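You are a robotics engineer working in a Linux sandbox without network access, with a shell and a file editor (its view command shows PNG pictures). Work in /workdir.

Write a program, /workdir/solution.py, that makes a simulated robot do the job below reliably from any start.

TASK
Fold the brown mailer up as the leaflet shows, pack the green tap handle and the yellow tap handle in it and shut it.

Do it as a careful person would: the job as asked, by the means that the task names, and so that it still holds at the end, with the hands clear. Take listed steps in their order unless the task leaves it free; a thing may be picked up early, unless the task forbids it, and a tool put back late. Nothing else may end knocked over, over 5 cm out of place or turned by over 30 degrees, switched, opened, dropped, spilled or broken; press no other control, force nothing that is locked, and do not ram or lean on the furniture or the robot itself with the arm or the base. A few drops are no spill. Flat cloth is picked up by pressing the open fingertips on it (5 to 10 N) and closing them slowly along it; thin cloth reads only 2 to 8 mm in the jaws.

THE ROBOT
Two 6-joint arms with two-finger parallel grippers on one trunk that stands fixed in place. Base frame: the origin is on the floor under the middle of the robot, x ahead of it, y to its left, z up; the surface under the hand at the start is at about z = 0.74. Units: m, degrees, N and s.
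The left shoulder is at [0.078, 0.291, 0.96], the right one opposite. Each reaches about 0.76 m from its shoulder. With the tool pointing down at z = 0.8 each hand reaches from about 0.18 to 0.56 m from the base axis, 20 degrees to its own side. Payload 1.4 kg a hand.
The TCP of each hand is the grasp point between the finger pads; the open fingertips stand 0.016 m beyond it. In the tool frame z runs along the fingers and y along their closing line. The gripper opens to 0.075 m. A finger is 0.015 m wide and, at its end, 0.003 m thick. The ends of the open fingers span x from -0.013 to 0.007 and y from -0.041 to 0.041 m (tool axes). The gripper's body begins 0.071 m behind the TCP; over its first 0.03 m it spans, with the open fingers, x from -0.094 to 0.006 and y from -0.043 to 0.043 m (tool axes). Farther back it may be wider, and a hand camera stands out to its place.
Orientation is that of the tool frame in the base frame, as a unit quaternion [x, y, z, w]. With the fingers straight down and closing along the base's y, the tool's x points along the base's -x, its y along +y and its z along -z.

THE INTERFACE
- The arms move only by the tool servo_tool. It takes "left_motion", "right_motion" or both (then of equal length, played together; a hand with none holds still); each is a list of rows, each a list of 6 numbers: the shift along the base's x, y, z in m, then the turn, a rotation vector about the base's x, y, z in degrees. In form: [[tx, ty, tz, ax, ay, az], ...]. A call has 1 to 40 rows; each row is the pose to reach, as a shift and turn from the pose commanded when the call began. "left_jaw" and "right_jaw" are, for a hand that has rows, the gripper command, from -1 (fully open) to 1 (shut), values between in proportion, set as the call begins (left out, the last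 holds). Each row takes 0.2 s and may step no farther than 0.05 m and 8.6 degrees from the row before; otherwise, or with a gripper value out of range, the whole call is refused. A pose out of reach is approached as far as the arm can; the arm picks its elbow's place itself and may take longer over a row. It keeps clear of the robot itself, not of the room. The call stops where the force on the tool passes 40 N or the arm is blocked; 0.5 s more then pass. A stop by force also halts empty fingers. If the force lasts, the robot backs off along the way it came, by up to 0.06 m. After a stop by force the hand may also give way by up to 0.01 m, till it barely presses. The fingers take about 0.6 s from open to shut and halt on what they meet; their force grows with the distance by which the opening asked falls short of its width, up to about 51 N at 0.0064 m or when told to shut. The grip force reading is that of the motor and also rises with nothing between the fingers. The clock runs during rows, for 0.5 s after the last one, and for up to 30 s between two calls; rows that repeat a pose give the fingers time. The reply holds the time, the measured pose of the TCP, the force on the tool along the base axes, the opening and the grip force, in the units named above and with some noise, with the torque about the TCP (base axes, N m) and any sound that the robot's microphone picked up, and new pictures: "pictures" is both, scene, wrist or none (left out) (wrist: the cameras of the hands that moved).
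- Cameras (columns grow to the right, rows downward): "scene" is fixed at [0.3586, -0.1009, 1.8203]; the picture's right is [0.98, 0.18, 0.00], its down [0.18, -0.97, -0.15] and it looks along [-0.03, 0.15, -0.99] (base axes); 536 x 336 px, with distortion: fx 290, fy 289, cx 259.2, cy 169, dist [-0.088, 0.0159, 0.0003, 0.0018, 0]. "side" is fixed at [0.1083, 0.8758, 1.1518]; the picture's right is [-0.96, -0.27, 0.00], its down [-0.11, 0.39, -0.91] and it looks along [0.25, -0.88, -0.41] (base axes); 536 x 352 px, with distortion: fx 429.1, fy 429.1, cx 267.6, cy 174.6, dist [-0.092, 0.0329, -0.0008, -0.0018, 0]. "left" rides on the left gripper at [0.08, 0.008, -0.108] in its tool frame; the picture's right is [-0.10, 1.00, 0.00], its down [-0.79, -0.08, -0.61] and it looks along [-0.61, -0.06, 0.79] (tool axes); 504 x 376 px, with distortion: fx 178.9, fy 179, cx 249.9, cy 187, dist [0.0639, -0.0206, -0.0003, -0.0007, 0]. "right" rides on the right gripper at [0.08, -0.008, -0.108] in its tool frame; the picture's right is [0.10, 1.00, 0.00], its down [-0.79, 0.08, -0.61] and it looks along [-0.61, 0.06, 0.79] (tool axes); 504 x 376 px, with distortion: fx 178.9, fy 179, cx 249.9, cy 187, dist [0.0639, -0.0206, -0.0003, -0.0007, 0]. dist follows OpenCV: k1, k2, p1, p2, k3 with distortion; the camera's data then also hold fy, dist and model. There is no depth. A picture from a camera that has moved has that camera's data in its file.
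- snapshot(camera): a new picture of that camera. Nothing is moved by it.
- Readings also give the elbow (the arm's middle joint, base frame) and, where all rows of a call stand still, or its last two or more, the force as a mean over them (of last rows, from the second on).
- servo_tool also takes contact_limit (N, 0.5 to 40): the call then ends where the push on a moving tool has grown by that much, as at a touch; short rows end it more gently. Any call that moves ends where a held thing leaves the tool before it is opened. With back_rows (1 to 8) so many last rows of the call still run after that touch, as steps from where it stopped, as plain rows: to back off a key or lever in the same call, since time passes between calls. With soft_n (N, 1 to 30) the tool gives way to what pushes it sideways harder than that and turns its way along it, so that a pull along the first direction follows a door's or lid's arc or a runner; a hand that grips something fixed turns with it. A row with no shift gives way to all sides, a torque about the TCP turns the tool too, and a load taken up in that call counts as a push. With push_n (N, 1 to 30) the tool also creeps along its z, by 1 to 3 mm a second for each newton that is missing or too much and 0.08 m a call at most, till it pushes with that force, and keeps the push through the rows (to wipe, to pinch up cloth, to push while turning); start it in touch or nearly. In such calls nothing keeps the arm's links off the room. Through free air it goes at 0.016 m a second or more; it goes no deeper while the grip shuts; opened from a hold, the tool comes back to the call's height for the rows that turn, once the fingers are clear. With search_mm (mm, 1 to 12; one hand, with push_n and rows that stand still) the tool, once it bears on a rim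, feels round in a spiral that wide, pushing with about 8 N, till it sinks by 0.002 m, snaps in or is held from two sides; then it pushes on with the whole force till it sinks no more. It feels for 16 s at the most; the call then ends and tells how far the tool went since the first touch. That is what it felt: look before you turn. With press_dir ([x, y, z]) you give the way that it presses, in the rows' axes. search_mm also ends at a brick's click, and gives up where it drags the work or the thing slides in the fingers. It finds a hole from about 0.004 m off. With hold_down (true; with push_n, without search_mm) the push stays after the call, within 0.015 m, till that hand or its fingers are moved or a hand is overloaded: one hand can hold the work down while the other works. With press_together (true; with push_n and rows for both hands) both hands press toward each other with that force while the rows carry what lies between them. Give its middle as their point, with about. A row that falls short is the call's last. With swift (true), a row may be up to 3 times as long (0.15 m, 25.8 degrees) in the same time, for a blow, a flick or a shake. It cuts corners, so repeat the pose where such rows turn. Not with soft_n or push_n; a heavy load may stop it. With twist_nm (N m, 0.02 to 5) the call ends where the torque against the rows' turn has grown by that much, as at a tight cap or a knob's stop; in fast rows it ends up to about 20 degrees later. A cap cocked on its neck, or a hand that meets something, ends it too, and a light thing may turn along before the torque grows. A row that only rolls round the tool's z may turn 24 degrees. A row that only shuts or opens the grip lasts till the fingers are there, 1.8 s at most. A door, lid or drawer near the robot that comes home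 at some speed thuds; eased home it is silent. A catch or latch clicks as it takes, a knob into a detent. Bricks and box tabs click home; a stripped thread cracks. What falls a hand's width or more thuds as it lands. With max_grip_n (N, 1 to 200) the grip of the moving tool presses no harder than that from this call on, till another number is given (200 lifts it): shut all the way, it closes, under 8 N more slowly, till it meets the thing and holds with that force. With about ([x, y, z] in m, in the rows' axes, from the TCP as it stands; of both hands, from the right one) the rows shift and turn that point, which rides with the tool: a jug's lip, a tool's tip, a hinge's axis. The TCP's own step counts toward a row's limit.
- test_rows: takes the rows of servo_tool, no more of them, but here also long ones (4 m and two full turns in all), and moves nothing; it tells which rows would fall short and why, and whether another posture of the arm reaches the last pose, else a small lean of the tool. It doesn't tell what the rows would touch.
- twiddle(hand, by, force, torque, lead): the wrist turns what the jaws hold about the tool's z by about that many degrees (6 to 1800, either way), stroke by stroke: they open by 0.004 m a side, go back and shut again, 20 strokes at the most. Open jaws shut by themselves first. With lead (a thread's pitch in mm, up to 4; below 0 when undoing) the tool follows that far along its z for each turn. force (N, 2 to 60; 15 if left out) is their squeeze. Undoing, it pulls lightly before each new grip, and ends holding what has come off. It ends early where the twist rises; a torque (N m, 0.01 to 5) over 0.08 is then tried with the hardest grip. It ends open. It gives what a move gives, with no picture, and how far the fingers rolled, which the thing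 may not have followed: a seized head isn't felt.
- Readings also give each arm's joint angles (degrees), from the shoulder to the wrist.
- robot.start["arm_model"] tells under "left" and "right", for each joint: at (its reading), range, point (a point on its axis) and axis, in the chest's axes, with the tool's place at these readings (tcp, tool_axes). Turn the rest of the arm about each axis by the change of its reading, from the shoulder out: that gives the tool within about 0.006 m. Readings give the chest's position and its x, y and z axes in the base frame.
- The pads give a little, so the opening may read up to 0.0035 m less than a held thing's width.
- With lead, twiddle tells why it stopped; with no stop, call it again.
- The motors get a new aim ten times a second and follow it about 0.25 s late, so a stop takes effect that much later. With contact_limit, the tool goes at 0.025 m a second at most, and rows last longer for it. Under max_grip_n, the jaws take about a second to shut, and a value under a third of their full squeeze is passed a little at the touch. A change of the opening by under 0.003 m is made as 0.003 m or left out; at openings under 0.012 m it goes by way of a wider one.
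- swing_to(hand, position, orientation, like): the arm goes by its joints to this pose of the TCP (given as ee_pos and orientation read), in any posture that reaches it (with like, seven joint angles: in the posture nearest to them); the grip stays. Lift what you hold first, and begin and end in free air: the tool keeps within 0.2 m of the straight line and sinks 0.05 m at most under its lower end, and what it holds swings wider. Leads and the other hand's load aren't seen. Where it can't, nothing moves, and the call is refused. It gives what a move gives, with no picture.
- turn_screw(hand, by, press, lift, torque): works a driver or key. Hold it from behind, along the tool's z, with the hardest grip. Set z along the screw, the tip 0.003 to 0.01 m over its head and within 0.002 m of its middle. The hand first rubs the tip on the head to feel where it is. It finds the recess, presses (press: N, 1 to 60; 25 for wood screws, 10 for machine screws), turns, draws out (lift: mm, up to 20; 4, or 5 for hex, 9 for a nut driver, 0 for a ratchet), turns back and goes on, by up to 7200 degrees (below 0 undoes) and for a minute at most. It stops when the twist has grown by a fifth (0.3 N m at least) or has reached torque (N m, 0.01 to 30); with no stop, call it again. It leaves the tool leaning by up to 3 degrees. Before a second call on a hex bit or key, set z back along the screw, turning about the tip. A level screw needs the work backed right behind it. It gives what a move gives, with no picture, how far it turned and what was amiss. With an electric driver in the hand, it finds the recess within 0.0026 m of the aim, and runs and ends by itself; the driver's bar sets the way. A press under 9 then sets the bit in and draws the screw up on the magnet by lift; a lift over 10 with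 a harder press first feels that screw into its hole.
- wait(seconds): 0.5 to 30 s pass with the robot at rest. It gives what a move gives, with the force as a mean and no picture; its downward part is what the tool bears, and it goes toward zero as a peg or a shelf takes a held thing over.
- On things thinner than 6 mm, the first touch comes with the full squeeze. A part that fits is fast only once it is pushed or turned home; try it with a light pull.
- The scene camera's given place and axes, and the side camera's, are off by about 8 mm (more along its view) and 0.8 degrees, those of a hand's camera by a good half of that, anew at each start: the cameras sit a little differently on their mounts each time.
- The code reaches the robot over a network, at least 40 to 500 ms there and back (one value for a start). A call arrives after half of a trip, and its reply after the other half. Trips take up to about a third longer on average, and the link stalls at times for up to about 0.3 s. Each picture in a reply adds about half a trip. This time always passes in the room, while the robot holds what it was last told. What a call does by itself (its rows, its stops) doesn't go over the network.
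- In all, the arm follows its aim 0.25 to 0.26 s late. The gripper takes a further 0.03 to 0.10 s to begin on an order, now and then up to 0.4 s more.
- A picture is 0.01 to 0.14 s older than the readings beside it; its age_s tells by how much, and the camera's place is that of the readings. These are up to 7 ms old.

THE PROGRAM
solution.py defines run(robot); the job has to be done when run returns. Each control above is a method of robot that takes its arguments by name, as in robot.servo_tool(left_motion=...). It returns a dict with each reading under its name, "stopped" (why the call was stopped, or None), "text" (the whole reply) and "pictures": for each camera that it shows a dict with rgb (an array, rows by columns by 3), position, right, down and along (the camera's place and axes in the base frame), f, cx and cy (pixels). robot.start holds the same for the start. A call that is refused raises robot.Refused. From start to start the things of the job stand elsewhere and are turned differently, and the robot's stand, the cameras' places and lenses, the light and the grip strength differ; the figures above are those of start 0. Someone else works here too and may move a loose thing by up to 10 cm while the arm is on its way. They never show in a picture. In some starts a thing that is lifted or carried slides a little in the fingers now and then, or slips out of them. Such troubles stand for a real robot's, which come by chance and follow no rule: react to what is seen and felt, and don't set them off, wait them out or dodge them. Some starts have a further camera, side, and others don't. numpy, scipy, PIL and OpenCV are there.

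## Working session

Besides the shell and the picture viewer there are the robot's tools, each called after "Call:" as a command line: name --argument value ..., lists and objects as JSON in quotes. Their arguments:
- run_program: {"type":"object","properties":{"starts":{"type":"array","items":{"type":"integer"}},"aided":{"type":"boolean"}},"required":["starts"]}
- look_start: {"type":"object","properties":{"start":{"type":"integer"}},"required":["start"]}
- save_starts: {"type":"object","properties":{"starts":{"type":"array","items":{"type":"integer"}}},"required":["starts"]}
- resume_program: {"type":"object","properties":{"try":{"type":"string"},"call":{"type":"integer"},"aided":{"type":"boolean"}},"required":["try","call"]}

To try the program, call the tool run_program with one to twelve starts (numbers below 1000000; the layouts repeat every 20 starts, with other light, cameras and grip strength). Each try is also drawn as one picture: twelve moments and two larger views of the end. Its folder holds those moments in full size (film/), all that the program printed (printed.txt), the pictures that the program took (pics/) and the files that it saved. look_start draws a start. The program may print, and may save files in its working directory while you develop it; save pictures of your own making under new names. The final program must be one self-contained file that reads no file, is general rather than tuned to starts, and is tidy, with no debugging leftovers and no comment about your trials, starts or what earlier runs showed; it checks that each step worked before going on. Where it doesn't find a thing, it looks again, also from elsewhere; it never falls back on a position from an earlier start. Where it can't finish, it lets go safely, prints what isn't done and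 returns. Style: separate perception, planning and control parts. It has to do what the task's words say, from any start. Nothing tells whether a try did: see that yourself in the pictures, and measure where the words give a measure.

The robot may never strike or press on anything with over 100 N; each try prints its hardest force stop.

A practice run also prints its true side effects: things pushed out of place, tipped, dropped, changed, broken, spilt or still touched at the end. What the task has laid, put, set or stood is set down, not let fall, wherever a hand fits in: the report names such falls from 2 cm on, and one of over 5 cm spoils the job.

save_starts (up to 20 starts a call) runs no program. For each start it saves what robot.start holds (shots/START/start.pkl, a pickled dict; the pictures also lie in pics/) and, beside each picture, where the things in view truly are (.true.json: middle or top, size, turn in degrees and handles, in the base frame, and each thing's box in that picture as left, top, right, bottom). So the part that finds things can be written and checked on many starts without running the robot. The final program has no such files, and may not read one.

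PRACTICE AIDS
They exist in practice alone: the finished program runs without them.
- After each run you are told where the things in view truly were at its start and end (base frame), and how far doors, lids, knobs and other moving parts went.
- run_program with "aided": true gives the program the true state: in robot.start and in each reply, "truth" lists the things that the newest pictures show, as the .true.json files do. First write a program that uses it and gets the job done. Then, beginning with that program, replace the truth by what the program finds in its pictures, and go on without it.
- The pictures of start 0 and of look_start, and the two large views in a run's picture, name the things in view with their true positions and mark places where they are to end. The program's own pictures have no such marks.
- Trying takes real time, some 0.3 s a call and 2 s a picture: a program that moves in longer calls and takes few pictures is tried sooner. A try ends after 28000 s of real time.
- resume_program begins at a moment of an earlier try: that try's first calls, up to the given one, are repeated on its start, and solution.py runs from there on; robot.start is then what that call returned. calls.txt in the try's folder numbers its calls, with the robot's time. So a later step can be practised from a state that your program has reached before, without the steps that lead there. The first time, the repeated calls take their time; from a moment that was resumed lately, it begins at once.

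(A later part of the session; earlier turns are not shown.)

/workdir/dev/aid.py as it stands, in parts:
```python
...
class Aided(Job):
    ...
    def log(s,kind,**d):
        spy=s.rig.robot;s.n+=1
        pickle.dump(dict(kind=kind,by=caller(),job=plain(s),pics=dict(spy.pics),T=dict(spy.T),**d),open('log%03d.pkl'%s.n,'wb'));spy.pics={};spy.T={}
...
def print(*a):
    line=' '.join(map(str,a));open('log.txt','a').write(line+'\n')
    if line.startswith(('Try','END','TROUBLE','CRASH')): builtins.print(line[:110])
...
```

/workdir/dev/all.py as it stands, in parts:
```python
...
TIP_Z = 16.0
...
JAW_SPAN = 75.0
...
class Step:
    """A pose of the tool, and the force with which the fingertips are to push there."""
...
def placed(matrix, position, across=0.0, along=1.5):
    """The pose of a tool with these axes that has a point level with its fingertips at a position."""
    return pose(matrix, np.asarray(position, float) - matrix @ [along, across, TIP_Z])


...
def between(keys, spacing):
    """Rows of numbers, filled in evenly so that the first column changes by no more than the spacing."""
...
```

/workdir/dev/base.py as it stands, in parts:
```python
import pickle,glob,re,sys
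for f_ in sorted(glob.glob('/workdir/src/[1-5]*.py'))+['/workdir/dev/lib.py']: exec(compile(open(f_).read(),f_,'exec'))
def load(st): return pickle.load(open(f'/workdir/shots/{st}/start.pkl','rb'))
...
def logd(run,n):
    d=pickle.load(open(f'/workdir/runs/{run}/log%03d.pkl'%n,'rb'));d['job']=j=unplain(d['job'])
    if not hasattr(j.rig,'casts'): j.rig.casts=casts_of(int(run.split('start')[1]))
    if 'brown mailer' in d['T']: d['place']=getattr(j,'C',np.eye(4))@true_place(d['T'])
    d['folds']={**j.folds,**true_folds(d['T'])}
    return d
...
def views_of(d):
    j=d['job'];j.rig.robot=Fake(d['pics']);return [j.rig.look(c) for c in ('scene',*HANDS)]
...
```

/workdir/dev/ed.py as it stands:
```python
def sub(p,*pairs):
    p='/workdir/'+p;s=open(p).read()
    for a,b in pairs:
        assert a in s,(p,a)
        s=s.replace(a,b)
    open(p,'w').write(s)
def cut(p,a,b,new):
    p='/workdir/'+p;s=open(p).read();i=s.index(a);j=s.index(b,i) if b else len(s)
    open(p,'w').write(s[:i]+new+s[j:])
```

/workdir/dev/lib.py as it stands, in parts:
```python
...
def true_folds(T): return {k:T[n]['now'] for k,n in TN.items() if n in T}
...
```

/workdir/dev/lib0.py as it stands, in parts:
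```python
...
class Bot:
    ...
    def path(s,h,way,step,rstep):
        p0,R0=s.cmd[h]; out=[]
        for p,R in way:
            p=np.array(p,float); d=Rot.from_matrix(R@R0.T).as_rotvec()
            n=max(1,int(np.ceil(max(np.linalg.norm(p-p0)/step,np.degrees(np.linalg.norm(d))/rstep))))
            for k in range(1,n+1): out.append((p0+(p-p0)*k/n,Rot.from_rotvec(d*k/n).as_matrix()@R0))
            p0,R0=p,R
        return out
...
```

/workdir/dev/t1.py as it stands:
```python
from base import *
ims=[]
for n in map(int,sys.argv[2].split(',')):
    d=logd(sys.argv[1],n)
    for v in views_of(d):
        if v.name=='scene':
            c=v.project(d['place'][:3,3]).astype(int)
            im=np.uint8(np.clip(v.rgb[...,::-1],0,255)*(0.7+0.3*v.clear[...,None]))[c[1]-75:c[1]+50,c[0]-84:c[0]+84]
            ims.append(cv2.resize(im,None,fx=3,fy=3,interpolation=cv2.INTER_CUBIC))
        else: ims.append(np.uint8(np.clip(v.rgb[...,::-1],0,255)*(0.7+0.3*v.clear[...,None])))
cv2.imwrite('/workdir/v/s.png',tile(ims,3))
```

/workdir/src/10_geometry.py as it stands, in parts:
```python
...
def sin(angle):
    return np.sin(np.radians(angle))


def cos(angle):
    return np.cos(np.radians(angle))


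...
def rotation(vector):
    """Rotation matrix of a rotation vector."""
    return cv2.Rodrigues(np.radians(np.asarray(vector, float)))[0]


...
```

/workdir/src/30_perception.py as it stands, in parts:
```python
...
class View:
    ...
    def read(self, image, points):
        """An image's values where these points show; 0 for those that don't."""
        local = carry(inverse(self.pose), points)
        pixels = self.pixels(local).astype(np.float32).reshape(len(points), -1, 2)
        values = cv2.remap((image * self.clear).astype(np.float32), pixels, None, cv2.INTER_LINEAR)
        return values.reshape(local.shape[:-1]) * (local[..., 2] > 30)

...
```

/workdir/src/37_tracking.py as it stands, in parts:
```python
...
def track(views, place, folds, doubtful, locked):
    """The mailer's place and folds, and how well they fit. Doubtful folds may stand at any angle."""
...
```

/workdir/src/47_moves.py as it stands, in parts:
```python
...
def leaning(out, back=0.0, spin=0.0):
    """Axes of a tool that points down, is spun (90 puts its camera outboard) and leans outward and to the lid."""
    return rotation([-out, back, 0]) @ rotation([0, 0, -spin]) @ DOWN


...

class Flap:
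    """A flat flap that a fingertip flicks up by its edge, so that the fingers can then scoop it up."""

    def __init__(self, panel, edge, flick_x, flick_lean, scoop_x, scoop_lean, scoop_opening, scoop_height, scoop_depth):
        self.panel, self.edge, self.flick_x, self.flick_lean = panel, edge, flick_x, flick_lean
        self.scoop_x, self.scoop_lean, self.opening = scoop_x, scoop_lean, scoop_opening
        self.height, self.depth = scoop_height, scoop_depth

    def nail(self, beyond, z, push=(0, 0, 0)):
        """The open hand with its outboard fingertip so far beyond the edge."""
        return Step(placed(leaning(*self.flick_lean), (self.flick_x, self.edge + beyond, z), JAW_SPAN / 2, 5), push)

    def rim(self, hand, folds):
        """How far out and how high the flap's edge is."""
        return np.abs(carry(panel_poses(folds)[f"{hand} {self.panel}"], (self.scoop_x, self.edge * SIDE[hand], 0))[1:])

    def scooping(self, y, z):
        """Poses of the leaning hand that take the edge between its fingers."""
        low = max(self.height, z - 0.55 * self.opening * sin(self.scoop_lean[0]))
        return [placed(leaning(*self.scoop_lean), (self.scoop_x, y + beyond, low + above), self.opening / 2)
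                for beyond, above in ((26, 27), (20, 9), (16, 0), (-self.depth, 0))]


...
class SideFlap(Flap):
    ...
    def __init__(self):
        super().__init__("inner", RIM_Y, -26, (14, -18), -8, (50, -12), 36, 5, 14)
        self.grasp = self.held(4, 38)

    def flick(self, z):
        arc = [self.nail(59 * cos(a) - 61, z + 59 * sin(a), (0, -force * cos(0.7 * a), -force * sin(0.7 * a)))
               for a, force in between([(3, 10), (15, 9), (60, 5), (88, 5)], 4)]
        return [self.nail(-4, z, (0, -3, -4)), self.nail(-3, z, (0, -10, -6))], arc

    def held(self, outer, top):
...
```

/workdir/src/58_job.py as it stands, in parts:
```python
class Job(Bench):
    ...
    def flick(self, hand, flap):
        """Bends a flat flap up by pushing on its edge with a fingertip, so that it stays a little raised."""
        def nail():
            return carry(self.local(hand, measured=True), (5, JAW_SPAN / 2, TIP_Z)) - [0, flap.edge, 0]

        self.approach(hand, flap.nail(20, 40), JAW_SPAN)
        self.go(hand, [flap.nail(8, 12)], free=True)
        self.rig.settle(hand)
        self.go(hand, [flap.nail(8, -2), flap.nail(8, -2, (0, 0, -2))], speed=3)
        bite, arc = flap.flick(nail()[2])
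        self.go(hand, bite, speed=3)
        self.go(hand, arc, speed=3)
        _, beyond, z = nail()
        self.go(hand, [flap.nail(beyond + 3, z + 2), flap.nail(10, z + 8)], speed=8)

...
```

```bash
cd /workdir; cat > /tmp/e.py <<'EOF'
import sys;sys.path.insert(0,'/workdir/dev')
from ed import *
sub('src/47_moves.py',
('''    def nail(self, beyond, z, push=(0, 0, 0)):
        """The open hand with its outboard fingertip so far beyond the edge."""
        return Step(placed(leaning(*self.flick_lean), (self.flick_x, self.edge + beyond, z), JAW_SPAN / 2, 5), push)
''','''    def nail(self, beyond, z, push=(0, 0, 0), roll=0.0):
        """The open hand with its outboard fingertip so far beyond the edge."""
        return Step(placed(rotation([roll, 0, 0]) @ leaning(*self.flick_lean), (self.flick_x, self.edge + beyond, z),
                           FLICK_OPENING / 2, 5), push)
'''),
('class Flap:','FLICK_OPENING = 58.0\n\n\nclass Flap:'),
('-26, (14, -18), -8','-26, (10, -18), -8'),
('''        arc = [self.nail(59 * cos(a) - 61, z + 59 * sin(a), (0, -force * cos(0.7 * a), -force * sin(0.7 * a)))
               for a, force in between([(3, 10), (15, 9), (60, 5), (88, 5)], 4)]
        return [self.nail(-4, z, (0, -3, -4)), self.nail(-3, z, (0, -10, -6))], arc
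''','''        """The hand rolls along with the flap, or the edge would slip off the fingertip."""
        keys = [(3, 11, 4, 0), (20, 11, 18, 12), (40, 10, 34, 21), (60, 8, 48, 25), (72, 7, 54, 25)]
        arc = [self.nail(62 * cos(a) - 65, z + 62 * sin(a), (0, -force * cos(way), -force * sin(way)), roll)
               for a, force, way, roll in between(keys, 4)]
        return [self.nail(-4, z, (0, -3, -4)), self.nail(-3, z, (0, -11, -6))], arc
'''))
sub('src/58_job.py',('(5, JAW_SPAN / 2, TIP_Z)','(5, FLICK_OPENING / 2, TIP_Z)'),('flap.nail(20, 40), JAW_SPAN)','flap.nail(20, 40), FLICK_OPENING)'))
EOF
python3 /tmp/e.py; for s in 113 115 116 120 124; do echo "--- $s"; awk '/^== 8/,/^== 9/' runs/082_start$s/log.txt | grep -A14 -m1 "roll_first_side" | cut -c1-170; done
```

```text
--- 113
  at ['roll_first_side:2210', 'raise_side:2147', 'require:1837']
  state B=72 F=70 lid=-36 Lbe=89 Lfe=92 Rbe=88 Rfe=86 Rw=23
31 take_stock c504 [423.9, -8.0, 4.0] d[1, 1, 0] e[-1.0, -0.1, -0.3] fit376  | Lo~5/1 Li~-5/-0
32 raise_side c522 [422.8, -8.7, 3.9] d[-1, -1, 0] e[-2.1, -0.8, -0.3] fit220  | 
  pinch a side wall 2.2
33 raise_side c540 [421.5, -7.4, 4.5] d[-1, 1, 1] e[-1.3, -1.5, -0.7] fit228 Lt=24 Li=1 | Lt~20/24
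34 roll_first_side c545 [422.6, -6.8, 4.8] d[1, 1, 0] e[-1.3, -0.9, -0.4] fit388 Lo=33 | Lt~19/24
  c551 r -1,79,60 m3,2,3 p0,0,-10 o67 box1,1,0 
  c553 r -2,78,58 m5,1,4 p0,0,-15 o57 box0,1,0 B=77 F=72 Rbe=91 Rfe=89
  c555 r -2,77,57 m6,0,2 p0,0,-15 o45 box0,1,0 B=79 F=77
  c557 r -2,77,54 m6,0,2 p0,0,-15 o33 box0,1,0 B=81 F=83
  c559 r -2,76,51 m6,-1,2 p0,0,-15 o23 box0,1,0 B=84 F=88
35 press_ears c562 [423.0, -7.6, 4.8] d[0, -1, 0] e[0.2, -1.6, -0.4] fit308  | Rbe~87/94 Rfe~87/93
  c564 r -3,76,50 m7,-2,1 p0,0,-15 o18 box0,2,0 F=90
36 press_ears c567 [422.7, -7.3, 4.7] d[0, 0, 0] e[-0.1, -1.4, -0.5] fit307  | Rbe~88/94 Rfe~88/93
--- 115
46 roll_first_side c743 [425.0, 1.7, 5.2] d[3, 0, 1] e[0.1, 0.5, 0.3] fit359 Lo=31 | Lt~26/22 Li~-3/5 Rfe~90/87 Ri~-4/0
  c750 r -3,78,58 m5,1,5 p0,0,-10 o65 box0,-1,0 Rbe=95
  c752 r -4,77,56 m7,0,6 p0,0,-15 o55 box0,-1,0 B=78 F=73
  c754 r -3,76,54 m7,-1,5 p0,0,-15 o44 box0,-1,0 F=79 Rbe=98 Rfe=91
  c756 r -3,76,52 m7,-2,4 p0,0,-15 o33 box0,-1,0 B=82 F=85
  c758 r -3,75,49 m7,-2,3 p0,0,-15 o23 box-1,0,0 B=84 F=90
47 press_ears c761 [424.8, 1.3, 5.1] d[0, 0, 0] e[0.9, 0.1, 0.2] fit267  | Lt~26/22 Li~-2/5 Rbe~94/99 Ri~-4/0
  c763 r -3,75,47 m7,-2,4 p0,0,-15 o18 box-1,0,0 B=86 F=92
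48 press_ears c766 [424.8, 1.5, 5.1] d[0, 0, 0] e[0.9, 0.3, 0.2] fit257  | Lt~26/22 Li~-2/5 Rbe~94/99 Ri~-4/0
Try 1 to roll the left wall in: the tab of the left wall does not click home.
  at ['roll_first_side:2214', 'roll_side:2199']
  state B=88 F=92 Lbe=90 Lfe=90 Lo=88 Lt=43 Li=93 Rbe=108 Rfe=111 Rw=22
50 take_stock c825 [428.6, -6.7, 5.8] d[4, -8, 1] e[0.7, 0.1, -0.1] fit358 Lfe=90 Lo=52 Lt=40 Li=75 Rbe=94 Rfe=95 | Lbe~20/90 Lfe~99/90 Lt~58/40 Li~55/75
51 roll_first_side c828 [428.6, -6.8, 5.8] d[0, 0, 0] e[0.7, 0.0, -0.1] fit360  | Lbe~22/90 Lfe~99/90 Lt~56/40 Li~57/75
  c835 r -2,79,55 m3,1,5 p0,0,-10 o47 box-1,0,0 B=84 F=78
--- 116
  at ['roll_first_side:2210', 'raise_side:2147', 'require:1837']
  state B=72 F=70 lid=-36 Lbe=89 Lfe=93 Rbe=88 Rfe=86 Rw=25
34 take_stock c569 [435.6, -17.7, 3.8] d[2, 0, 0] e[-0.3, -0.1, 0.2] fit361  | Ri~-4/-0
35 raise_side c589 [433.7, -17.3, 3.8] d[-2, 0, 0] e[-2.2, 0.3, 0.1] fit208  | Ri~-4/-0
  pinch a side wall 2.3
36 raise_side c607 [432.0, -16.3, 4.8] d[-2, 1, 1] e[-1.9, 0.3, 0.2] fit217 Lt=26 Li=3 | Ri~-4/-0
37 roll_first_side c612 [433.2, -16.6, 5.2] d[1, 0, 0] e[-0.7, -1.0, 0.5] fit374 Lo=33 | 
  c619 r -3,78,60 m5,0,3 p0,0,-10 o66 box1,1,-1 
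  c621 r -3,78,57 m7,1,4 p0,0,-15 o55 box1,1,-1 B=75 F=74
  c623 r -4,76,56 m8,-1,3 p0,0,-15 o44 box1,1,-1 F=79
  c625 r -4,76,54 m8,-1,2 p0,0,-15 o34 box1,1,-1 B=79 F=85
  c627 r -4,76,51 m8,-1,1 p0,0,-15 o23 box1,1,-1 B=82 F=90
38 press_ears c630 [432.4, -16.2, 5.1] d[-1, 0, 0] e[-1.5, -0.6, 0.4] fit265  | 
  c632 r -4,76,50 m7,-1,1 p0,0,-15 o18 box2,0,0 F=92
39 press_ears c635 [432.4, -15.9, 5.0] d[0, 0, 0] e[-1.5, -0.3, 0.3] fit299  | 
--- 120
34 roll_first_side c566 [423.8, 8.1, 2.4] d[1, 1, 0] e[-1.5, -1.1, -0.2] fit394 Lo=37 | 
  c573 r -1,78,59 m5,1,4 p0,0,-10 o65 box2,1,0 Rbe=93
  c575 r -3,78,56 m7,0,5 p0,0,-15 o54 box2,1,0 B=78 F=75 Rbe=95 Rfe=89
  c577 r -3,76,54 m7,-1,5 p0,0,-15 o44 box2,1,0 B=83 F=80 Rfe=91
  c579 r -3,77,52 m7,-1,4 p0,0,-15 o33 box2,1,0 B=86 F=85
  c581 r -3,77,49 m7,-1,4 p0,0,-15 o23 box1,1,0 B=90 F=90
35 press_ears c584 [423.3, 7.3, 2.5] d[0, -1, 0] e[-1.0, -1.8, -0.2] fit279  | Rbe~87/96
== 9 roll the right wall in call 611 t 1202
--- 124
32 roll_first_side c533 [433.0, 9.4, 3.8] d[2, 1, 1] e[-0.9, 0.5, -0.0] fit373 Lo=35 | 
  c540 r -1,78,59 m4,0,4 p0,0,-10 o67 box1,-1,0 Rbe=91
  c542 r -3,77,57 m7,0,4 p0,0,-15 o56 box1,-1,0 B=75 F=74
  c544 r -3,77,56 m7,-1,3 p0,0,-15 o45 box1,-1,0 B=76 F=80
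  c546 r -3,77,53 m7,-1,3 p0,0,-15 o33 box1,-1,0 B=79 F=86
  c548 r -3,77,51 m6,-1,2 p0,0,-15 o24 box1,-1,0 B=82 F=91
33 press_ears c551 [433.6, 9.3, 3.8] d[1, 0, 0] e[-0.3, 0.4, 0.0] fit291  | 
Try 1 to roll the left wall in: the crease of the back stands at 82 degrees.
  at ['roll_first_side:2213', 'press_ears:2175', 'require:1837']
  state B=82 F=91 lid=-34 Lt=22 Li=5 Rbe=92 Rfe=87 Rw=26
35 take_stock c565 [433.6, 9.2, 4.0] d[0, 0, 0] e[-0.4, 0.3, 0.2] fit359 Rbe=90 | 
36 roll_first_side c568 [433.8, 9.2, 4.0] d[0, 0, 0] e[-0.2, 0.3, 0.2] fit361  | 
  c575 r -1,79,56 m2,1,4 p0,0,-10 o49  F=80
  c577 r -2,77,55 m5,-1,4 p0,0,-15 o43  Rbe=94 Rfe=91
  c579 r -3,77,54 m6,-1,3 p0,0,-15 o37  F=83
```

```bash
cd /workdir/dev; cat base.py | head -50; cat > t13.py <<'EOF'
from base import *
import re
for run in sorted(glob.glob('/workdir/runs/082_*')):
    L=open(run+'/log.txt').read()
    for n in re.findall(r'^(\d+) press_ears',L,re.M)[:3]:
        d=logd(run.split('/')[-1],int(n));F=true_folds(d['T']);j=d['job']
        p,f,fit=track(views_of(d),j['place'],j['folds'],d['changed'],j['locked'])
        print(run[-3:],n,' '.join(f"{k} {f[k]:.1f}/{F[k]:.1f}" for k in('front','back')),round(fit))
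EOF
python3 t13.py
```

```text
import pickle,glob,re,sys
for f_ in sorted(glob.glob('/workdir/src/[1-5]*.py'))+['/workdir/dev/lib.py']: exec(compile(open(f_).read(),f_,'exec'))
def load(st): return pickle.load(open(f'/workdir/shots/{st}/start.pkl','rb'))
class Aided(Job): pass
class Traced(Rig): pass
def logged(run,n):
    d=pickle.load(open(glob.glob(f'/workdir/runs/{run:03d}_*')[0]+'/log%03d.pkl'%n,'rb'));d['job']=j=unplain(d['job'])
    if 'brown mailer' in d['T']: d['place']=getattr(j,'C',np.eye(4))@true_place(d['T'])
    d['folds']={**j.folds,**true_folds(d['T'])}
    return d
def logd(run,n):
    d=pickle.load(open(f'/workdir/runs/{run}/log%03d.pkl'%n,'rb'));d['job']=j=unplain(d['job'])
    if not hasattr(j.rig,'casts'): j.rig.casts=casts_of(int(run.split('start')[1]))
    if 'brown mailer' in d['T']: d['place']=getattr(j,'C',np.eye(4))@true_place(d['T'])
    d['folds']={**j.folds,**true_folds(d['T'])}
    return d
@lru_cache
def casts_of(st): return {c:colour_cast(p['rgb']) for c,p in load(st)['pictures'].items()}
class Fake:
    def __init__(s,pics): s.pics=pics
    def snapshot(s,camera):
        p=dict(s.pics[camera]);p['rgb']=cv2.imdecode(p['rgb'],1);return {'pictures':{camera:p}}
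def views_of(d):
    j=d['job'];j.rig.robot=Fake(d['pics']);return [j.rig.look(c) for c in ('scene',*HANDS)]
def tile(ims,cols):
    h=max(i.shape[0] for i in ims);w=max(i.shape[1] for i in ims);rows=(len(ims)+cols-1)//cols
    W=np.zeros((h*rows,w*cols,3),np.uint8)
    for k,i in enumerate(ims): W[h*(k//cols):h*(k//cols)+i.shape[0],w*(k%cols):w*(k%cols)+i.shape[1]]=i
    return WTraceback (most recent call last):
  File "/workdir/dev/t13.py", line 7, in <module>
    p,f,fit=track(views_of(d),j['place'],j['folds'],d['changed'],j['locked'])
                              ~^^^^^^^^^
TypeError: 'Aided' object is not subscriptable
```

```bash
cd /workdir/dev; sed -i "s/j\['place'\],j\['folds'\],d\['changed'\],j\['locked'\]/j.place,j.folds,d['changed'],j.locked/" t13.py; python3 t13.py; cd ..; sed -n '/^== 4/,$p' runs/082_start114/log.txt | cut -c1-220 | head -50
```

```text
113 35 front 87.6/87.9 back 84.5/84.0 308
113 36 front 89.3/89.8 back 85.9/85.4 307
113 37 front 91.5/91.7 back 87.3/86.7 288
115 47 front 89.9/90.0 back 84.0/84.3 267
115 48 front 92.7/92.4 back 85.7/86.1 257
115 52 front 89.4/89.5 back 88.4/88.0 256
116 38 front 89.8/89.7 back 82.7/82.1 265
116 39 front 92.1/91.7 back 83.7/83.3 299
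116 43 front 88.6/89.1 back 88.4/87.4 263
118 47 front 86.6/86.6 back 88.8/88.1 254
119 35 front 88.9/89.2 back 80.6/79.8 283
119 36 front 92.4/92.7 back 80.9/80.0 275
119 40 front 90.6/90.9 back 83.8/83.0 276
120 35 front 90.3/90.1 back 89.9/89.6 279
121 39 front 90.2/88.8 back 85.4/86.5 285
121 40 front 90.7/90.9 back 87.7/87.9 297
122 40 front 91.7/91.5 back 79.1/79.4 306
122 44 front 90.4/89.1 back 83.2/84.1 294
124 33 front 91.1/91.1 back 81.7/81.9 291
124 37 front 90.9/90.5 back 85.9/86.2 290
127 44 front 90.3/90.6 back 82.2/82.2 266
127 48 front 89.0/89.2 back 86.9/86.6 266
== 4 raise the back wall call 192 t 354
  STOP stopped in row 7 (left hand): the arm was blocked (forearm on something outside); the commanded pose
Try 1 to raise the back wall: a move ended early: stopped in row 7 (left hand): the arm was blocked (forearm on something outside); the commanded pose is now the measured one.
  at ['raise_back_wall:2095', 'go:1708', 'move:2443', 'move:1608', 'play:1649']
  state B=147 F=28 lid=-55 Lbe=-28 Rbe=-28 Ro=1 Rw=25
16 take_stock c221 [332.2, 23.8, -16.8] d[-19, 26, -14] e[-1.3, -0.8, 0.3] fit257 lid=-26 Lbe=-12 Rbe=-12 | Ri~-4/0
17 raise_back_wall c248 [335.0, 22.4, -18.1] d[3, -1, -1] e[-1.4, -0.1, 0.1] fit288 lid=-39 Lbe=-20 Rbe=-20 | Lbe~-11/-20
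== 5 fold its ears in call 249 t 490
18 fold_ears c258 [334.8, 23.6, -18.0] d[0, 1, 0] e[-1.6, 1.1, 0.2] fit197 B=84 | Lbe~-15/-20
  c265 r 67,135,12 m1,1,3 p0,0,0 o0 box2,-1,0 Rbe=-10
  c267 r 54,137,14 m1,0,1 p-1,0,1 o0 box2,-1,0 Rbe=10
  c269 r 42,135,16 m0,1,1 p-1,0,2 o0 box2,-1,0 Rbe=28
  c271 r 25,125,18 m4,-2,0 p-1,1,2 o0 box2,-1,0 Rbe=56
  c273 r 22,110,23 m-2,-1,-3 p0,1,2 o0 box2,-1,0 B=80 Rbe=77
  c275 r 20,100,23 m-2,-1,-2 p1,1,1 o0 box2,-1,0 Rbe=97
  c277 r 20,94,22 m-2,-1,-1 p1,0,1 o0 box2,-1,0 Rbe=108
  c279 r 21,90,22 m-1,1,0 p0,0,1 o0 box2,-1,0 Rbe=116
  c281 r 23,83,22 m-1,1,0 p1,0,1 o0 box2,-1,0 Rbe=126
  c283 r 33,65,26 m-4,-5,-6 p1,0,1 o0 box2,-1,0 B=74 Rbe=151
  c285 r 44,68,16 m1,4,2 p1,-1,0 o0 box2,-1,0 Rbe=167
  c287 r 24,115,24 m-2,-2,-5 p0,0,0 o0 box2,-1,0 Rbe=90
19 fold_ears c292 [334.2, 22.9, -18.0] d[-1, -1, 0] e[-2.2, 0.4, 0.2] fit205  | Ri~-4/0
20 fold_ears c303 [334.2, 22.4, -18.4] d[0, -1, 0] e[-2.3, -0.1, -0.2] fit196  | 
Try 1 to fold its ears in: an arm has no free way to where it has to go.
  at ['fold_back_ears:2135', 'fold_ears:2125', 'approach:1739', 'travel:1735', 'plan:1084']
  state B=73 F=28 lid=-39 Rbe=90 Rw=25
22 take_stock c317 [335.9, 22.9, -18.1] d[2, 0, 0] e[-1.6, -0.6, 0.1] fit300  | Ro~5/0
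23 fold_ears c326 [334.2, 23.7, -18.4] d[-2, 1, 0] e[-3.2, 0.2, -0.3] fit199 Rbe=88 | Ri~-4/-0
Try 2 to fold its ears in: an arm has no free way to where it has to go.
  at ['fold_back_ears:2135', 'fold_ears:2125', 'approach:1739', 'travel:1735', 'plan:1084']
  state B=74 F=28 lid=-39 Rbe=88 Rw=25
25 take_stock c340 [336.2, 24.0, -18.1] d[2, 0, 0] e[-1.2, -0.6, 0.0] fit297  | Ro~5/0
26 fold_ears c348 [334.7, 23.8, -18.4] d[-2, 0, 0] e[-2.8, -0.7, -0.3] fit198  | Ri~-4/-0
Try 3 to fold its ears in: an arm has no free way to where it has to go.
  at ['fold_back_ears:2135', 'fold_ears:2125', 'approach:1739', 'travel:1735', 'plan:1084']
  state B=74 F=28 lid=-39 Rbe=88 Rw=25
28 take_stock c359 [336.2, 24.4, -18.1] d[2, 1, 0] e[-1.2, -0.1, 0.0] fit299  | Li~-4/-0 Ro~5/0
29 fold_ears c368 [335.2, 24.3, -18.4] d[-1, 0, 0] e[-2.3, -0.2, -0.3] fit200  | Ri~-5/-0
Try 4 to fold its ears in: an arm has no free way to where it has to go.
  at ['fold_back_ears:2135', 'fold_ears:2125', 'approach:1739', 'travel:1735', 'plan:1084']
  state B=74 F=28 lid=-39 Rbe=88 Rw=25
TROUBLE 5 fold its ears in
```

```bash
cd /workdir/dev; sed -n '/^== 2/,/^== 4/p' ../runs/082_start114/log.txt | cut -c1-200; python3 t1.py 082_start114 15; grep -n "" ../runs/082_start114/calls.txt | sed -n 200,212p | cut -c1-200
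```

```text
== 2 square the blank up call 102 t 166
8 slide c121 [351.8, -4.1, -2.5] d[7, -4, 0] e[-0.6, -0.6, -0.4] fit172  | 
== 3 crease the front and back walls call 122 t 209
9 crease_walls c131 [350.6, -4.9, -2.6] d[-1, -1, 0] e[-1.8, -1.4, -0.5] fit149  | Ro~-4/-0
10 crease_walls c144 [350.5, -4.7, -2.6] d[0, 0, 0] e[-1.9, -2.1, -0.5] fit154 Rw=24 | B~-4/-0 lid~4/0 Ro~-4/-0
  pinch a wing 2.2
11 crease_walls c160 [352.1, -3.2, -2.6] d[2, 1, 0] e[-0.3, -0.7, -0.4] fit143 Rw=39 | 
12 crease_walls c174 [351.5, 0.1, -2.5] d[-1, 3, 0] e[-0.9, 0.6, -0.3] fit174  | 
13 crease_walls c183 [351.2, -0.2, -2.4] d[0, 0, 0] e[-1.2, 0.3, -0.3] fit120 B=2 F=28 lid=-2 | 
14 crease_walls c191 [351.0, -1.9, -3.0] d[0, -2, -1] e[-2.4, -0.4, 0.2] fit183 B=25 lid=1 Rw=25 | 
== 4 raise the back wall call 192 t 354
200:200 379.5 s servo_tool
201:201 381.0 s servo_tool
202:202 382.5 s servo_tool
203:203 384.0 s servo_tool
204:204 385.5 s servo_tool
205:205 387.4 s servo_tool
206:206 387.6 s snapshot
207:207 387.9 s snapshot
208:208 388.1 s snapshot
209:209 389.6 s servo_tool
210:210 390.6 s servo_tool
211:211 392.9 s servo_tool
212:212 393.8 s swing_to
```

View /workdir/v/s.png

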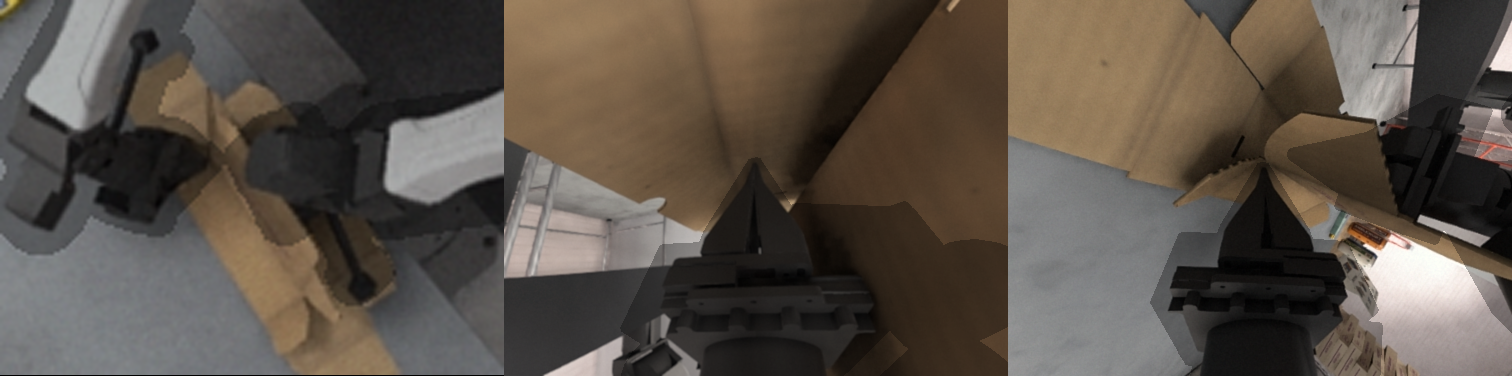

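```bash
cd /workdir; grep -h "raise_back_wall c\|raise_front_wall c" runs/08[012]_start*/log.txt | cut -c1-130; grep -h " slide c" runs/082_start11[58]/log.txt | cut -c1-110
```

```text
21 raise_back_wall c279 [334.3, -9.6, -2.0] d[1, -3, 0] e[-1.8, -0.7, 0.8] fit329 lid=-35 Lbe=-10 Rbe=-10 | 
24 raise_front_wall c326 [423.9, -11.6, 0.5] d[0, 1, 0] e[-1.2, -0.0, 0.3] fit192 B=74 | 
25 raise_front_wall c355 [427.0, -13.2, 1.6] d[3, -2, 1] e[-1.0, -0.5, 0.3] fit326  | 
29 raise_back_wall c378 [333.1, 3.1, -5.4] d[1, 0, -1] e[-1.0, -0.4, -0.8] fit304 lid=-36 Lbe=-12 Rbe=-12 | Lbe~-5/-12 Rbe~-8/-12
31 raise_front_wall c408 [420.1, -3.8, -1.4] d[0, 0, 0] e[-1.3, -1.5, -0.9] fit167 B=76 | 
32 raise_front_wall c438 [425.3, -5.9, 2.1] d[5, -2, 3] e[-2.0, -0.8, -0.4] fit330  | 
23 raise_back_wall c264 [348.2, 2.3, -4.5] d[0, -3, -3] e[-1.6, -0.6, -0.3] fit294 lid=-32 Lbe=-10 Rbe=-10 | Lbe~-6/-10
26 raise_front_wall c310 [429.6, -1.4, 1.7] d[0, 1, 0] e[-2.1, -0.6, -0.1] fit176 B=75 | 
27 raise_front_wall c340 [432.9, -3.3, 3.2] d[3, -2, 1] e[-1.7, -1.4, 0.4] fit323  | Ri~-5/0
25 raise_back_wall c316 [352.0, -1.4, -1.4] d[0, -2, 0] e[-1.5, 0.3, -0.0] fit307 lid=-35 Lbe=-10 Rbe=-10 | Lbe~-6/-10 Rt~4/-0
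28 raise_front_wall c362 [427.3, -7.5, 0.8] d[0, 0, 0] e[-1.2, 0.6, 0.1] fit178 B=76 | 
29 raise_front_wall c392 [433.4, -10.3, 3.9] d[6, -3, 3] e[-1.1, -0.1, 0.2] fit312  | Ri~-5/0
27 raise_back_wall c334 [320.8, 1.7, -4.1] d[2, -2, 0] e[-1.4, 0.3, -0.6] fit277 lid=-36 Lbe=-12 Rbe=-12 | Lbe~-4/-12 Rbe~-4/-12
31 raise_front_wall c397 [428.4, 5.7, 2.0] d[-1, 0, 0] e[-1.8, 0.2, -0.6] fit166 B=74 | 
32 raise_front_wall c426 [436.2, 2.9, 5.4] d[8, -3, 3] e[-1.0, -0.8, -0.2] fit279  | 
23 raise_back_wall c308 [331.5, -6.3, -2.5] d[2, -1, -1] e[-1.4, 0.4, 0.4] fit318 lid=-35 Lbe=-8 Rbe=-8 | 
26 raise_front_wall c355 [419.5, -9.0, 1.2] d[-1, 0, 0] e[-3.3, -0.1, 0.1] fit177 B=74 | Lfe~4/0
27 raise_front_wall c385 [425.4, -11.3, 3.7] d[6, -2, 3] e[-2.6, -0.5, 0.6] fit330  | Ri~-4/0
26 raise_back_wall c313 [320.3, -4.4, -2.0] d[1, -1, 0] e[-1.9, 0.9, 0.8] fit288 lid=-36 Lbe=-12 Rbe=-12 | Lbe~-5/-12 Rbe~-5/-12
28 raise_front_wall c343 [422.7, -6.5, 0.4] d[0, 1, 0] e[-1.4, 2.2, 0.2] fit154 B=75 | 
29 raise_front_wall c373 [430.5, -9.9, 4.3] d[8, -3, 4] e[-0.6, 0.8, 0.1] fit309  | 
32 raise_back_wall c382 [323.4, -4.5, -1.9] d[1, -1, 0] e[-0.5, -0.0, -0.2] fit315 lid=-35 Lbe=-10 Rbe=-10 | Lbe~-3/-10
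36 raise_front_wall c446 [425.7, -8.1, -0.1] d[-1, 0, 0] e[-1.3, -0.2, -0.5] fit177 B=74 | Li~-4/0
37 raise_front_wall c476 [428.6, -9.7, 0.7] d[3, -2, 1] e[-0.3, -0.8, -0.7] fit337 Lfe=-5 Rfe=-5 | Li~-4/0 Ri~-5/0
20 raise_back_wall c266 [349.0, -9.4, -3.7] d[2, -1, -1] e[-0.5, -0.3, 0.3] fit287 lid=-35 Lbe=-12 Rbe=-12 | Lbe~-4/-12 Rbe~-4/-12
24 raise_front_wall c327 [430.2, -9.5, -0.3] d[0, 1, 0] e[-1.4, 1.1, -0.3] fit168 B=76 | 
25 raise_front_wall c357 [434.1, -11.3, 1.3] d[4, -2, 2] e[-0.5, 0.3, 0.3] fit333 Lfe=-4 Rfe=-4 | 
20 raise_back_wall c258 [350.8, -8.3, -1.9] d[0, -2, -1] e[-2.0, -0.9, 0.2] fit313 lid=-36 Lbe=-10 Rbe=-10 | Lbe~-4/-10
22 raise_front_wall c287 [424.5, -7.2, -0.5] d[-1, 1, 0] e[-2.5, 0.8, -0.4] fit189 B=76 | 
23 raise_front_wall c317 [432.7, -10.9, 3.4] d[8, -4, 4] e[-1.3, -0.2, 0.5] fit307  | 
26 raise_back_wall c332 [328.8, 3.5, -2.9] d[2, -1, 0] e[-2.1, -0.4, -0.2] fit329 lid=-36 Lbe=-12 Rbe=-12 | Lbe~-5/-12 Rbe~-5/-12
31 raise_front_wall c411 [427.7, -3.3, -0.8] d[-1, 0, 0] e[-2.4, -0.6, -0.2] fit195 B=74 | 
32 raise_front_wall c441 [433.3, -5.6, 1.9] d[6, -2, 3] e[-1.8, -1.0, -0.5] fit339  | Ri~-5/0
16 raise_back_wall c226 [323.3, -2.8, -1.2] d[2, -1, 0] e[-0.4, -0.1, -0.4] fit334 lid=-36 Lbe=-11 Rbe=-8 | Lbe~-5/-11
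23 raise_front_wall c360 [417.6, -7.2, 1.4] d[-1, 0, 0] e[-2.2, -1.2, 0.2] fit204  | 
24 raise_front_wall c390 [423.1, -9.0, 3.9] d[5, -2, 3] e[-1.8, -1.2, -0.3] fit354  | 
17 raise_back_wall c248 [335.0, 22.4, -18.1] d[3, -1, -1] e[-1.4, -0.1, 0.1] fit288 lid=-39 Lbe=-20 Rbe=-20 | Lbe~-11/-20
30 raise_back_wall c438 [318.7, 8.1, -5.4] d[3, -1, 0] e[-0.2, -0.2, 0.7] fit286 lid=-38 Lbe=-14 Rbe=-14 | Lbe~-2/-14 Rbe~-3/-14
38 raise_front_wall c593 [417.5, 3.5, 1.1] d[-1, 0, 0] e[-0.4, 1.3, 0.2] fit191  | Lfe~4/0
39 raise_front_wall c623 [424.1, 1.0, 4.1] d[7, -2, 3] e[-0.8, 0.9, 0.2] fit354  | Li~-4/0 Ro~4/0 Ri~-5/0
18 raise_back_wall c272 [326.4, -12.5, -1.0] d[2, -1, 0] e[-0.5, -0.6, 0.3] fit321 lid=-37 Lbe=-12 Rbe=-10 | Lbe~-5/-12
26 raise_front_wall c425 [427.3, -13.8, 0.2] d[-1, 0, 0] e[-1.6, 0.7, 0.5] fit210  | 
27 raise_front_wall c455 [435.6, -17.3, 3.7] d[8, -4, 3] e[-0.3, -0.7, 0.0] fit353  | 
22 raise_back_wall c289 [323.0, -3.6, -3.5] d[2, -1, 0] e[-0.6, 0.2, -0.3] fit313 lid=-35 Lbe=-9 Rbe=-9 | Lbe~-4/-9
29 raise_front_wall c427 [416.9, -9.2, 0.5] d[-2, 0, 0] e[-1.7, -1.0, 0.7] fit198  | 
30 raise_front_wall c457 [429.1, -13.4, 6.1] d[12, -4, 6] e[-0.5, -1.2, 0.3] fit332  | 
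29 raise_back_wall c424 [337.6, -2.5, -5.9] d[2, -1, -1] e[-1.4, -0.3, -0.4] fit278 lid=-37 Lbe=-12 Rbe=-12 | Lbe~-4/-12 Rbe~-6/-1
35 raise_front_wall c544 [423.5, -8.1, 0.4] d[-1, 0, 0] e[-2.5, -0.7, -0.1] fit178  | Li~-4/0
36 raise_front_wall c574 [427.7, -9.4, 2.0] d[4, -1, 2] e[-1.4, -0.1, 0.5] fit350  | Li~-4/0
20 raise_back_wall c300 [312.2, -3.5, -1.0] d[1, -2, 0] e[0.0, 0.8, 0.2] fit317 lid=-35 Lbe=-10 Rbe=-8 | Lbe~-5/-10
26 raise_front_wall c419 [406.2, -5.9, -0.7] d[-1, 1, 0] e[-0.9, 0.6, -0.6] fit194  | 
27 raise_front_wall c449 [417.9, -11.6, 4.9] d[12, -6, 6] e[-0.2, -1.1, 0.1] fit337  | 
18 raise_back_wall c263 [316.4, 7.2, -2.5] d[3, -2, 0] e[-2.0, 0.0, -0.1] fit320 lid=-36 Lbe=-12 Rbe=-11 | Lbe~-4/-12 Rbe~-6/-11
26 raise_front_wall c413 [422.0, 7.1, -0.3] d[-1, 0, 0] e[-2.3, -1.0, 0.1] fit215  | 
27 raise_front_wall c443 [425.9, 6.3, 0.9] d[4, -1, 1] e[-1.5, -1.0, -0.7] fit382  | 
21 raise_back_wall c314 [328.1, -11.6, -0.8] d[0, -1, 0] e[-1.4, -0.1, 1.0] fit339 lid=-34 Lbe=-6 Rbe=-6 | 
27 raise_front_wall c433 [426.5, -9.0, 0.6] d[0, 1, 0] e[-1.9, 2.5, 0.3] fit206  | 
28 raise_front_wall c463 [432.1, -12.2, 3.2] d[6, -3, 3] e[-1.4, 1.4, 1.0] fit346  | 
22 raise_back_wall c335 [328.8, -15.3, -4.7] d[1, -1, 0] e[-1.5, -0.3, -0.1] fit331 lid=-35 Lbe=-8 Rbe=-8 | 
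28 raise_front_wall c452 [422.3, -19.2, -0.3] d[0, 1, 0] e[-2.1, -0.4, -0.6] fit202  | 
29 raise_front_wall c482 [428.0, -22.0, 2.5] d[6, -3, 3] e[-1.5, -1.3, -0.8] fit355  | 
16 raise_back_wall c233 [351.2, 10.9, -2.9] d[1, -2, -2] e[-0.7, -0.3, 0.3] fit310 lid=-34 Lbe=-12 Rbe=-12 | Lbe~-4/-12 Rbe~-5/-12
24 raise_front_wall c385 [428.1, 10.4, -0.1] d[0, 0, 0] e[-0.9, 0.5, 0.1] fit202  | 
25 raise_front_wall c414 [433.1, 7.7, 2.2] d[5, -3, 2] e[-0.9, -0.2, 0.5] fit344  | 
25 raise_back_wall c307 [317.2, 3.6, -2.1] d[0, -1, 0] e[-1.2, 0.8, 0.7] fit305 lid=-36 Lbe=-10 Rbe=-8 | Lbe~-3/-10
32 raise_front_wall c442 [418.6, 4.7, 1.9] d[0, 1, 0] e[-1.8, 1.2, 0.7] fit192  | 
33 raise_front_wall c472 [425.8, 1.3, 5.7] d[7, -3, 4] e[-1.5, 0.9, 0.5] fit331  | 
8 slide c124 [299.5, 39.9, -9.1] d[-13, 40, -7] e[0.5, -0.4, 0.0] fit179  | 
9 slide c142 [304.0, 21.4, -8.2] d[-8, 21, -6] e[1.0, 0.1, 0.9] fit174  | 
10 slide c159 [305.9, 9.5, -8.5] d[-6, 9, -6] e[1.0, 0.1, 0.6] fit173  | 
11 slide c175 [309.6, 6.2, -7.5] d[-2, 6, -5] e[0.7, -0.2, 0.6] fit174  | 
12 slide c191 [313.2, 7.0, -5.6] d[1, 7, -3] e[1.3, -0.3, 0.5] fit178  | 
13 slide c207 [313.3, 7.2, -5.7] d[1, 7, -3] e[1.3, -0.1, 0.4] fit176  | 
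14 slide c223 [313.8, 7.2, -5.5] d[2, 7, -3] e[0.9, -0.2, 0.6] fit177  | 
15 slide c239 [313.8, 7.0, -5.5] d[2, 7, -3] e[0.9, -0.3, 0.6] fit176  | 
16 slide c255 [314.4, 8.3, -5.0] d[2, 8, -2] e[0.5, -0.1, 0.1] fit177  | 
17 slide c271 [314.5, 8.2, -5.0] d[2, 8, -2] e[0.5, -0.1, 0.1] fit175  | 
18 slide c287 [314.4, 8.2, -5.0] d[2, 8, -2] e[0.4, -0.1, 0.1] fit176  | 
19 slide c303 [314.4, 8.1, -5.0] d[2, 8, -2] e[0.4, -0.2, 0.2] fit176  | 
22 slide c332 [314.0, 7.9, -4.8] d[2, 8, -2] e[1.1, 0.6, 0.3] fit177  | 
23 slide c348 [313.6, 7.3, -4.7] d[2, 7, -2] e[0.7, -0.1, 0.4] fit178  | 
35 slide c550 [372.9, 3.6, 2.6] d[-46, -5, 3] e[0.9, 0.4, 0.7] fit298  | 
36 slide c568 [409.5, 3.9, -3.9] d[-9, 0, -4] e[-0.4, 0.8, 0.2] fit311  | Ri~-4/0
37 slide c584 [418.4, 3.4, 0.9] d[0, -1, 1] e[0.5, 1.3, 0.0] fit315  | Li~-4/0 Rfe~4/-0 Ri~-4/0
8 slide c121 [304.1, 45.5, -8.9] d[-25, 45, -6] e[-0.5, -0.1, 0.6] fit166  | 
9 slide c139 [317.9, 21.3, -10.8] d[-11, 21, -8] e[0.1, -0.4, -0.3] fit169  | 
10 slide c156 [321.8, 10.9, -9.5] d[-7, 11, -7] e[-0.1, 0.2, 0.0] fit169  | 
11 slide c173 [325.8, 1.0, -8.9] d[-3, 1, -6] e[-0.1, 0.3, 0.6] fit168  | 
12 slide c189 [331.7, -4.3, -7.7] d[3, -4, -5] e[-0.4, -0.1, -0.2] fit171  | 
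13 slide c205 [334.8, -7.0, -4.8] d[6, -7, -2] e[-0.2, 0.2, -0.3] fit179  | 
14 slide c221 [334.5, -5.6, -4.8] d[6, -6, -2] e[-0.5, -0.4, -0.3] fit176  | 
15 slide c237 [334.5, -5.4, -4.8] d[5, -5, -2] e[-0.5, -0.3, -0.3] fit179  | 
16 slide c253 [334.6, -5.8, -4.8] d[6, -6, -2] e[-0.4, -0.6, -0.3] fit180  | 
17 slide c269 [334.6, -5.7, -4.8] d[6, -6, -2] e[-0.4, -0.5, -0.3] fit179  | 
18 slide c285 [334.6, -5.6, -4.8] d[6, -6, -2] e[-0.5, -0.4, -0.3] fit181  | 
19 slide c301 [334.6, -5.7, -4.8] d[6, -6, -2] e[-0.5, -0.6, -0.3] fit179  | 
22 slide c333 [334.5, -4.3, -4.5] d[5, -4, -2] e[-0.6, -0.1, -0.0] fit180  | 
34 slide c535 [424.5, -7.8, 0.2] d[-1, -5, 0] e[-1.5, -0.4, -0.3] fit324  | Li~-4/0
```

View /workdir/runs/082_start114/film.png

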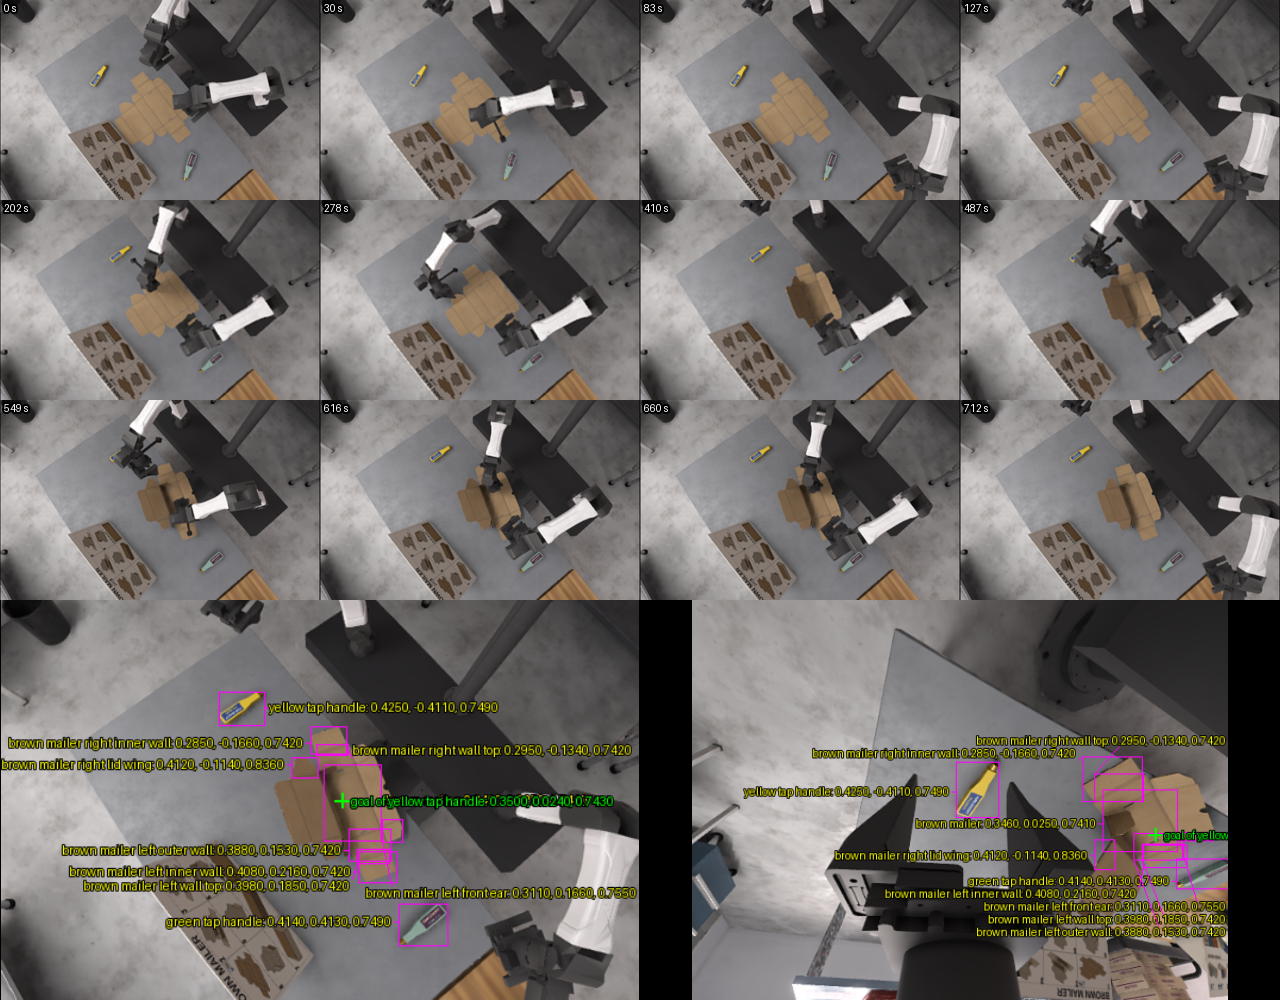

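```bash
cd /workdir/dev; cat design.py | head -40; sed -n 1,60p ../src/20_kinematics.py
```

```text
"""offline clearance tool; the acting hand is the left one, the holder the right one (mirrored pose)"""
from base import *
from scipy.optimize import minimize
from scipy.ndimage import distance_transform_edt as edt
class Shape:
    """What an arm fills of the room at some joint angles."""

    def __init__(self, chain, q, opening):
        self.hand = carry(chain.forward(q), hand_cloud(int(round(opening / 5)) * 5))
        self.middles, self.radii = link_balls(chain, q)

    def gap(self, other):
        tree = cKDTree(other.hand)
        return min(tree.query(self.hand, distance_upper_bound=60)[0].min(),
                   (tree.query(self.middles)[0] - self.radii).min(),
                   (cKDTree(self.hand).query(other.middles)[0] - other.radii).min(),
                   (np.linalg.norm(self.middles[:, None] - other.middles, axis=2)
                    - self.radii[:, None] - other.radii).min())

    def gap_to(self, distance):
        """The gap to a thing, given the function for the distance of points from it."""
        return min(distance(self.hand).min(), (distance(self.middles[8:]) - self.radii[8:]).min())


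S0=load(3);ARM={h:Arm(h,S0) for h in HANDS}
SDF={}
for n,(_,_,_,o) in PANELS.items():
    m=np.zeros((1280,1280),np.uint8);cv2.fillPoly(m,[np.int32(np.round((np.array([c[:2] for c in o])+320)*2))],1)
    SDF[n]=((edt(1-m)-edt(m))/2).astype(np.float32)
def panel_gap(name,t,P):
    p=carry(inverse(t),P);ij=np.clip(np.round((p[:,:2]+320)*2).astype(int),0,1279)
    a=SDF[name][ij[:,1],ij[:,0]];b=np.abs(p[:,2]-1.5)-1.5
    return np.hypot(np.maximum(a,0),np.maximum(b,0))+np.minimum(np.maximum(a,b),0)
att=leaning
MIR=np.diag([1.,-1,1,1])
def mirror(t): return MIR@t@MIR
@lru_cache
def dense(o):
    return np.vstack([hand_cloud(o),box_points((-94,-43,-88),(6,43,-58),5),box_points((68,-20,-122),(94,20,-95),5)])
def ik(h,t,seed=None):
# ======================================================================================
# Kinematics
# ======================================================================================

JOINTS = [0, 1, 3, 4, 5, 6]
TIP_Z = 16.0
TIP = np.array([0.0, 0.0, TIP_Z])
LEEWAY = 8.0
JAW_SPAN = 75.0


class Chain:
    """An arm's kinematics, from the model that the robot gives of itself."""

    def __init__(self, model, chest):
        self.rest = np.array(model["at"])[JOINTS]
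        self.limits = np.array(model["range"])[JOINTS]
        self.points = carry(chest, np.array(model["point"])[JOINTS] * 1000)
        self.axes = unit(np.array(model["axis"])[JOINTS]) @ chest[:3, :3].T
        x, _, z = model["tool_axes"]
        self.tool = chest @ pose(axes(z, x), np.array(model["tcp"]) * 1000)

    def corrected(self, offsets):
        """The chain of an arm whose joints truly stand so far beyond their readings."""
        chain = copy(self)
        chain.rest = self.rest - offsets
        return chain

    def joints(self, q):
        """The tool's pose, and a point on each joint's axis and that axis."""
        r, t = np.eye(3), np.zeros(3)
        points, directions = np.empty((6, 3)), np.empty((6, 3))
        for i in range(6):
            points[i], directions[i] = r @ self.points[i] + t, r @ self.axes[i]
            r = r @ rotation(self.axes[i] * (q[i] - self.rest[i]))
            t = points[i] - r @ self.points[i]
        return pose(r, t) @ self.tool, points, directions

    def forward(self, q):
        return self.joints(q)[0]

    def jacobian(self, q, point=(0, 0, 0)):
        """Shift (mm) of a point of the tool and turn (radians) for a radian of each joint."""
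        tool, points, directions = self.joints(q)
        return tool, np.vstack([np.cross(directions, carry(tool, point) - points).T, directions.T])

    def weight(self, q):
        """Roughly the torque (N mm) that the arm's weight puts on each joint."""
        tool, points, directions = self.joints(q)
        middles = np.array([(points[1] + points[2]) / 2, (points[2] + points[3]) / 2, points[4],
                            carry(tool, (-30, 0, -100))])
        borne = np.arange(6)[:, None] <= [1, 2, 3, 5]
        return (np.cross(directions[:, None], middles - points[:, None])[..., 2] * borne) @ [-13.7, -9.8, -4.9, -7.8]

    def solve(self, target, seed):
        """Joint angles near the seed that give this pose, or None."""
        q = np.array(seed, float)
        weight = np.array([1, 1, 1, 200, 200, 200.0])
        for _ in range(40):
            tool, jacobian = self.jacobian(q)
```

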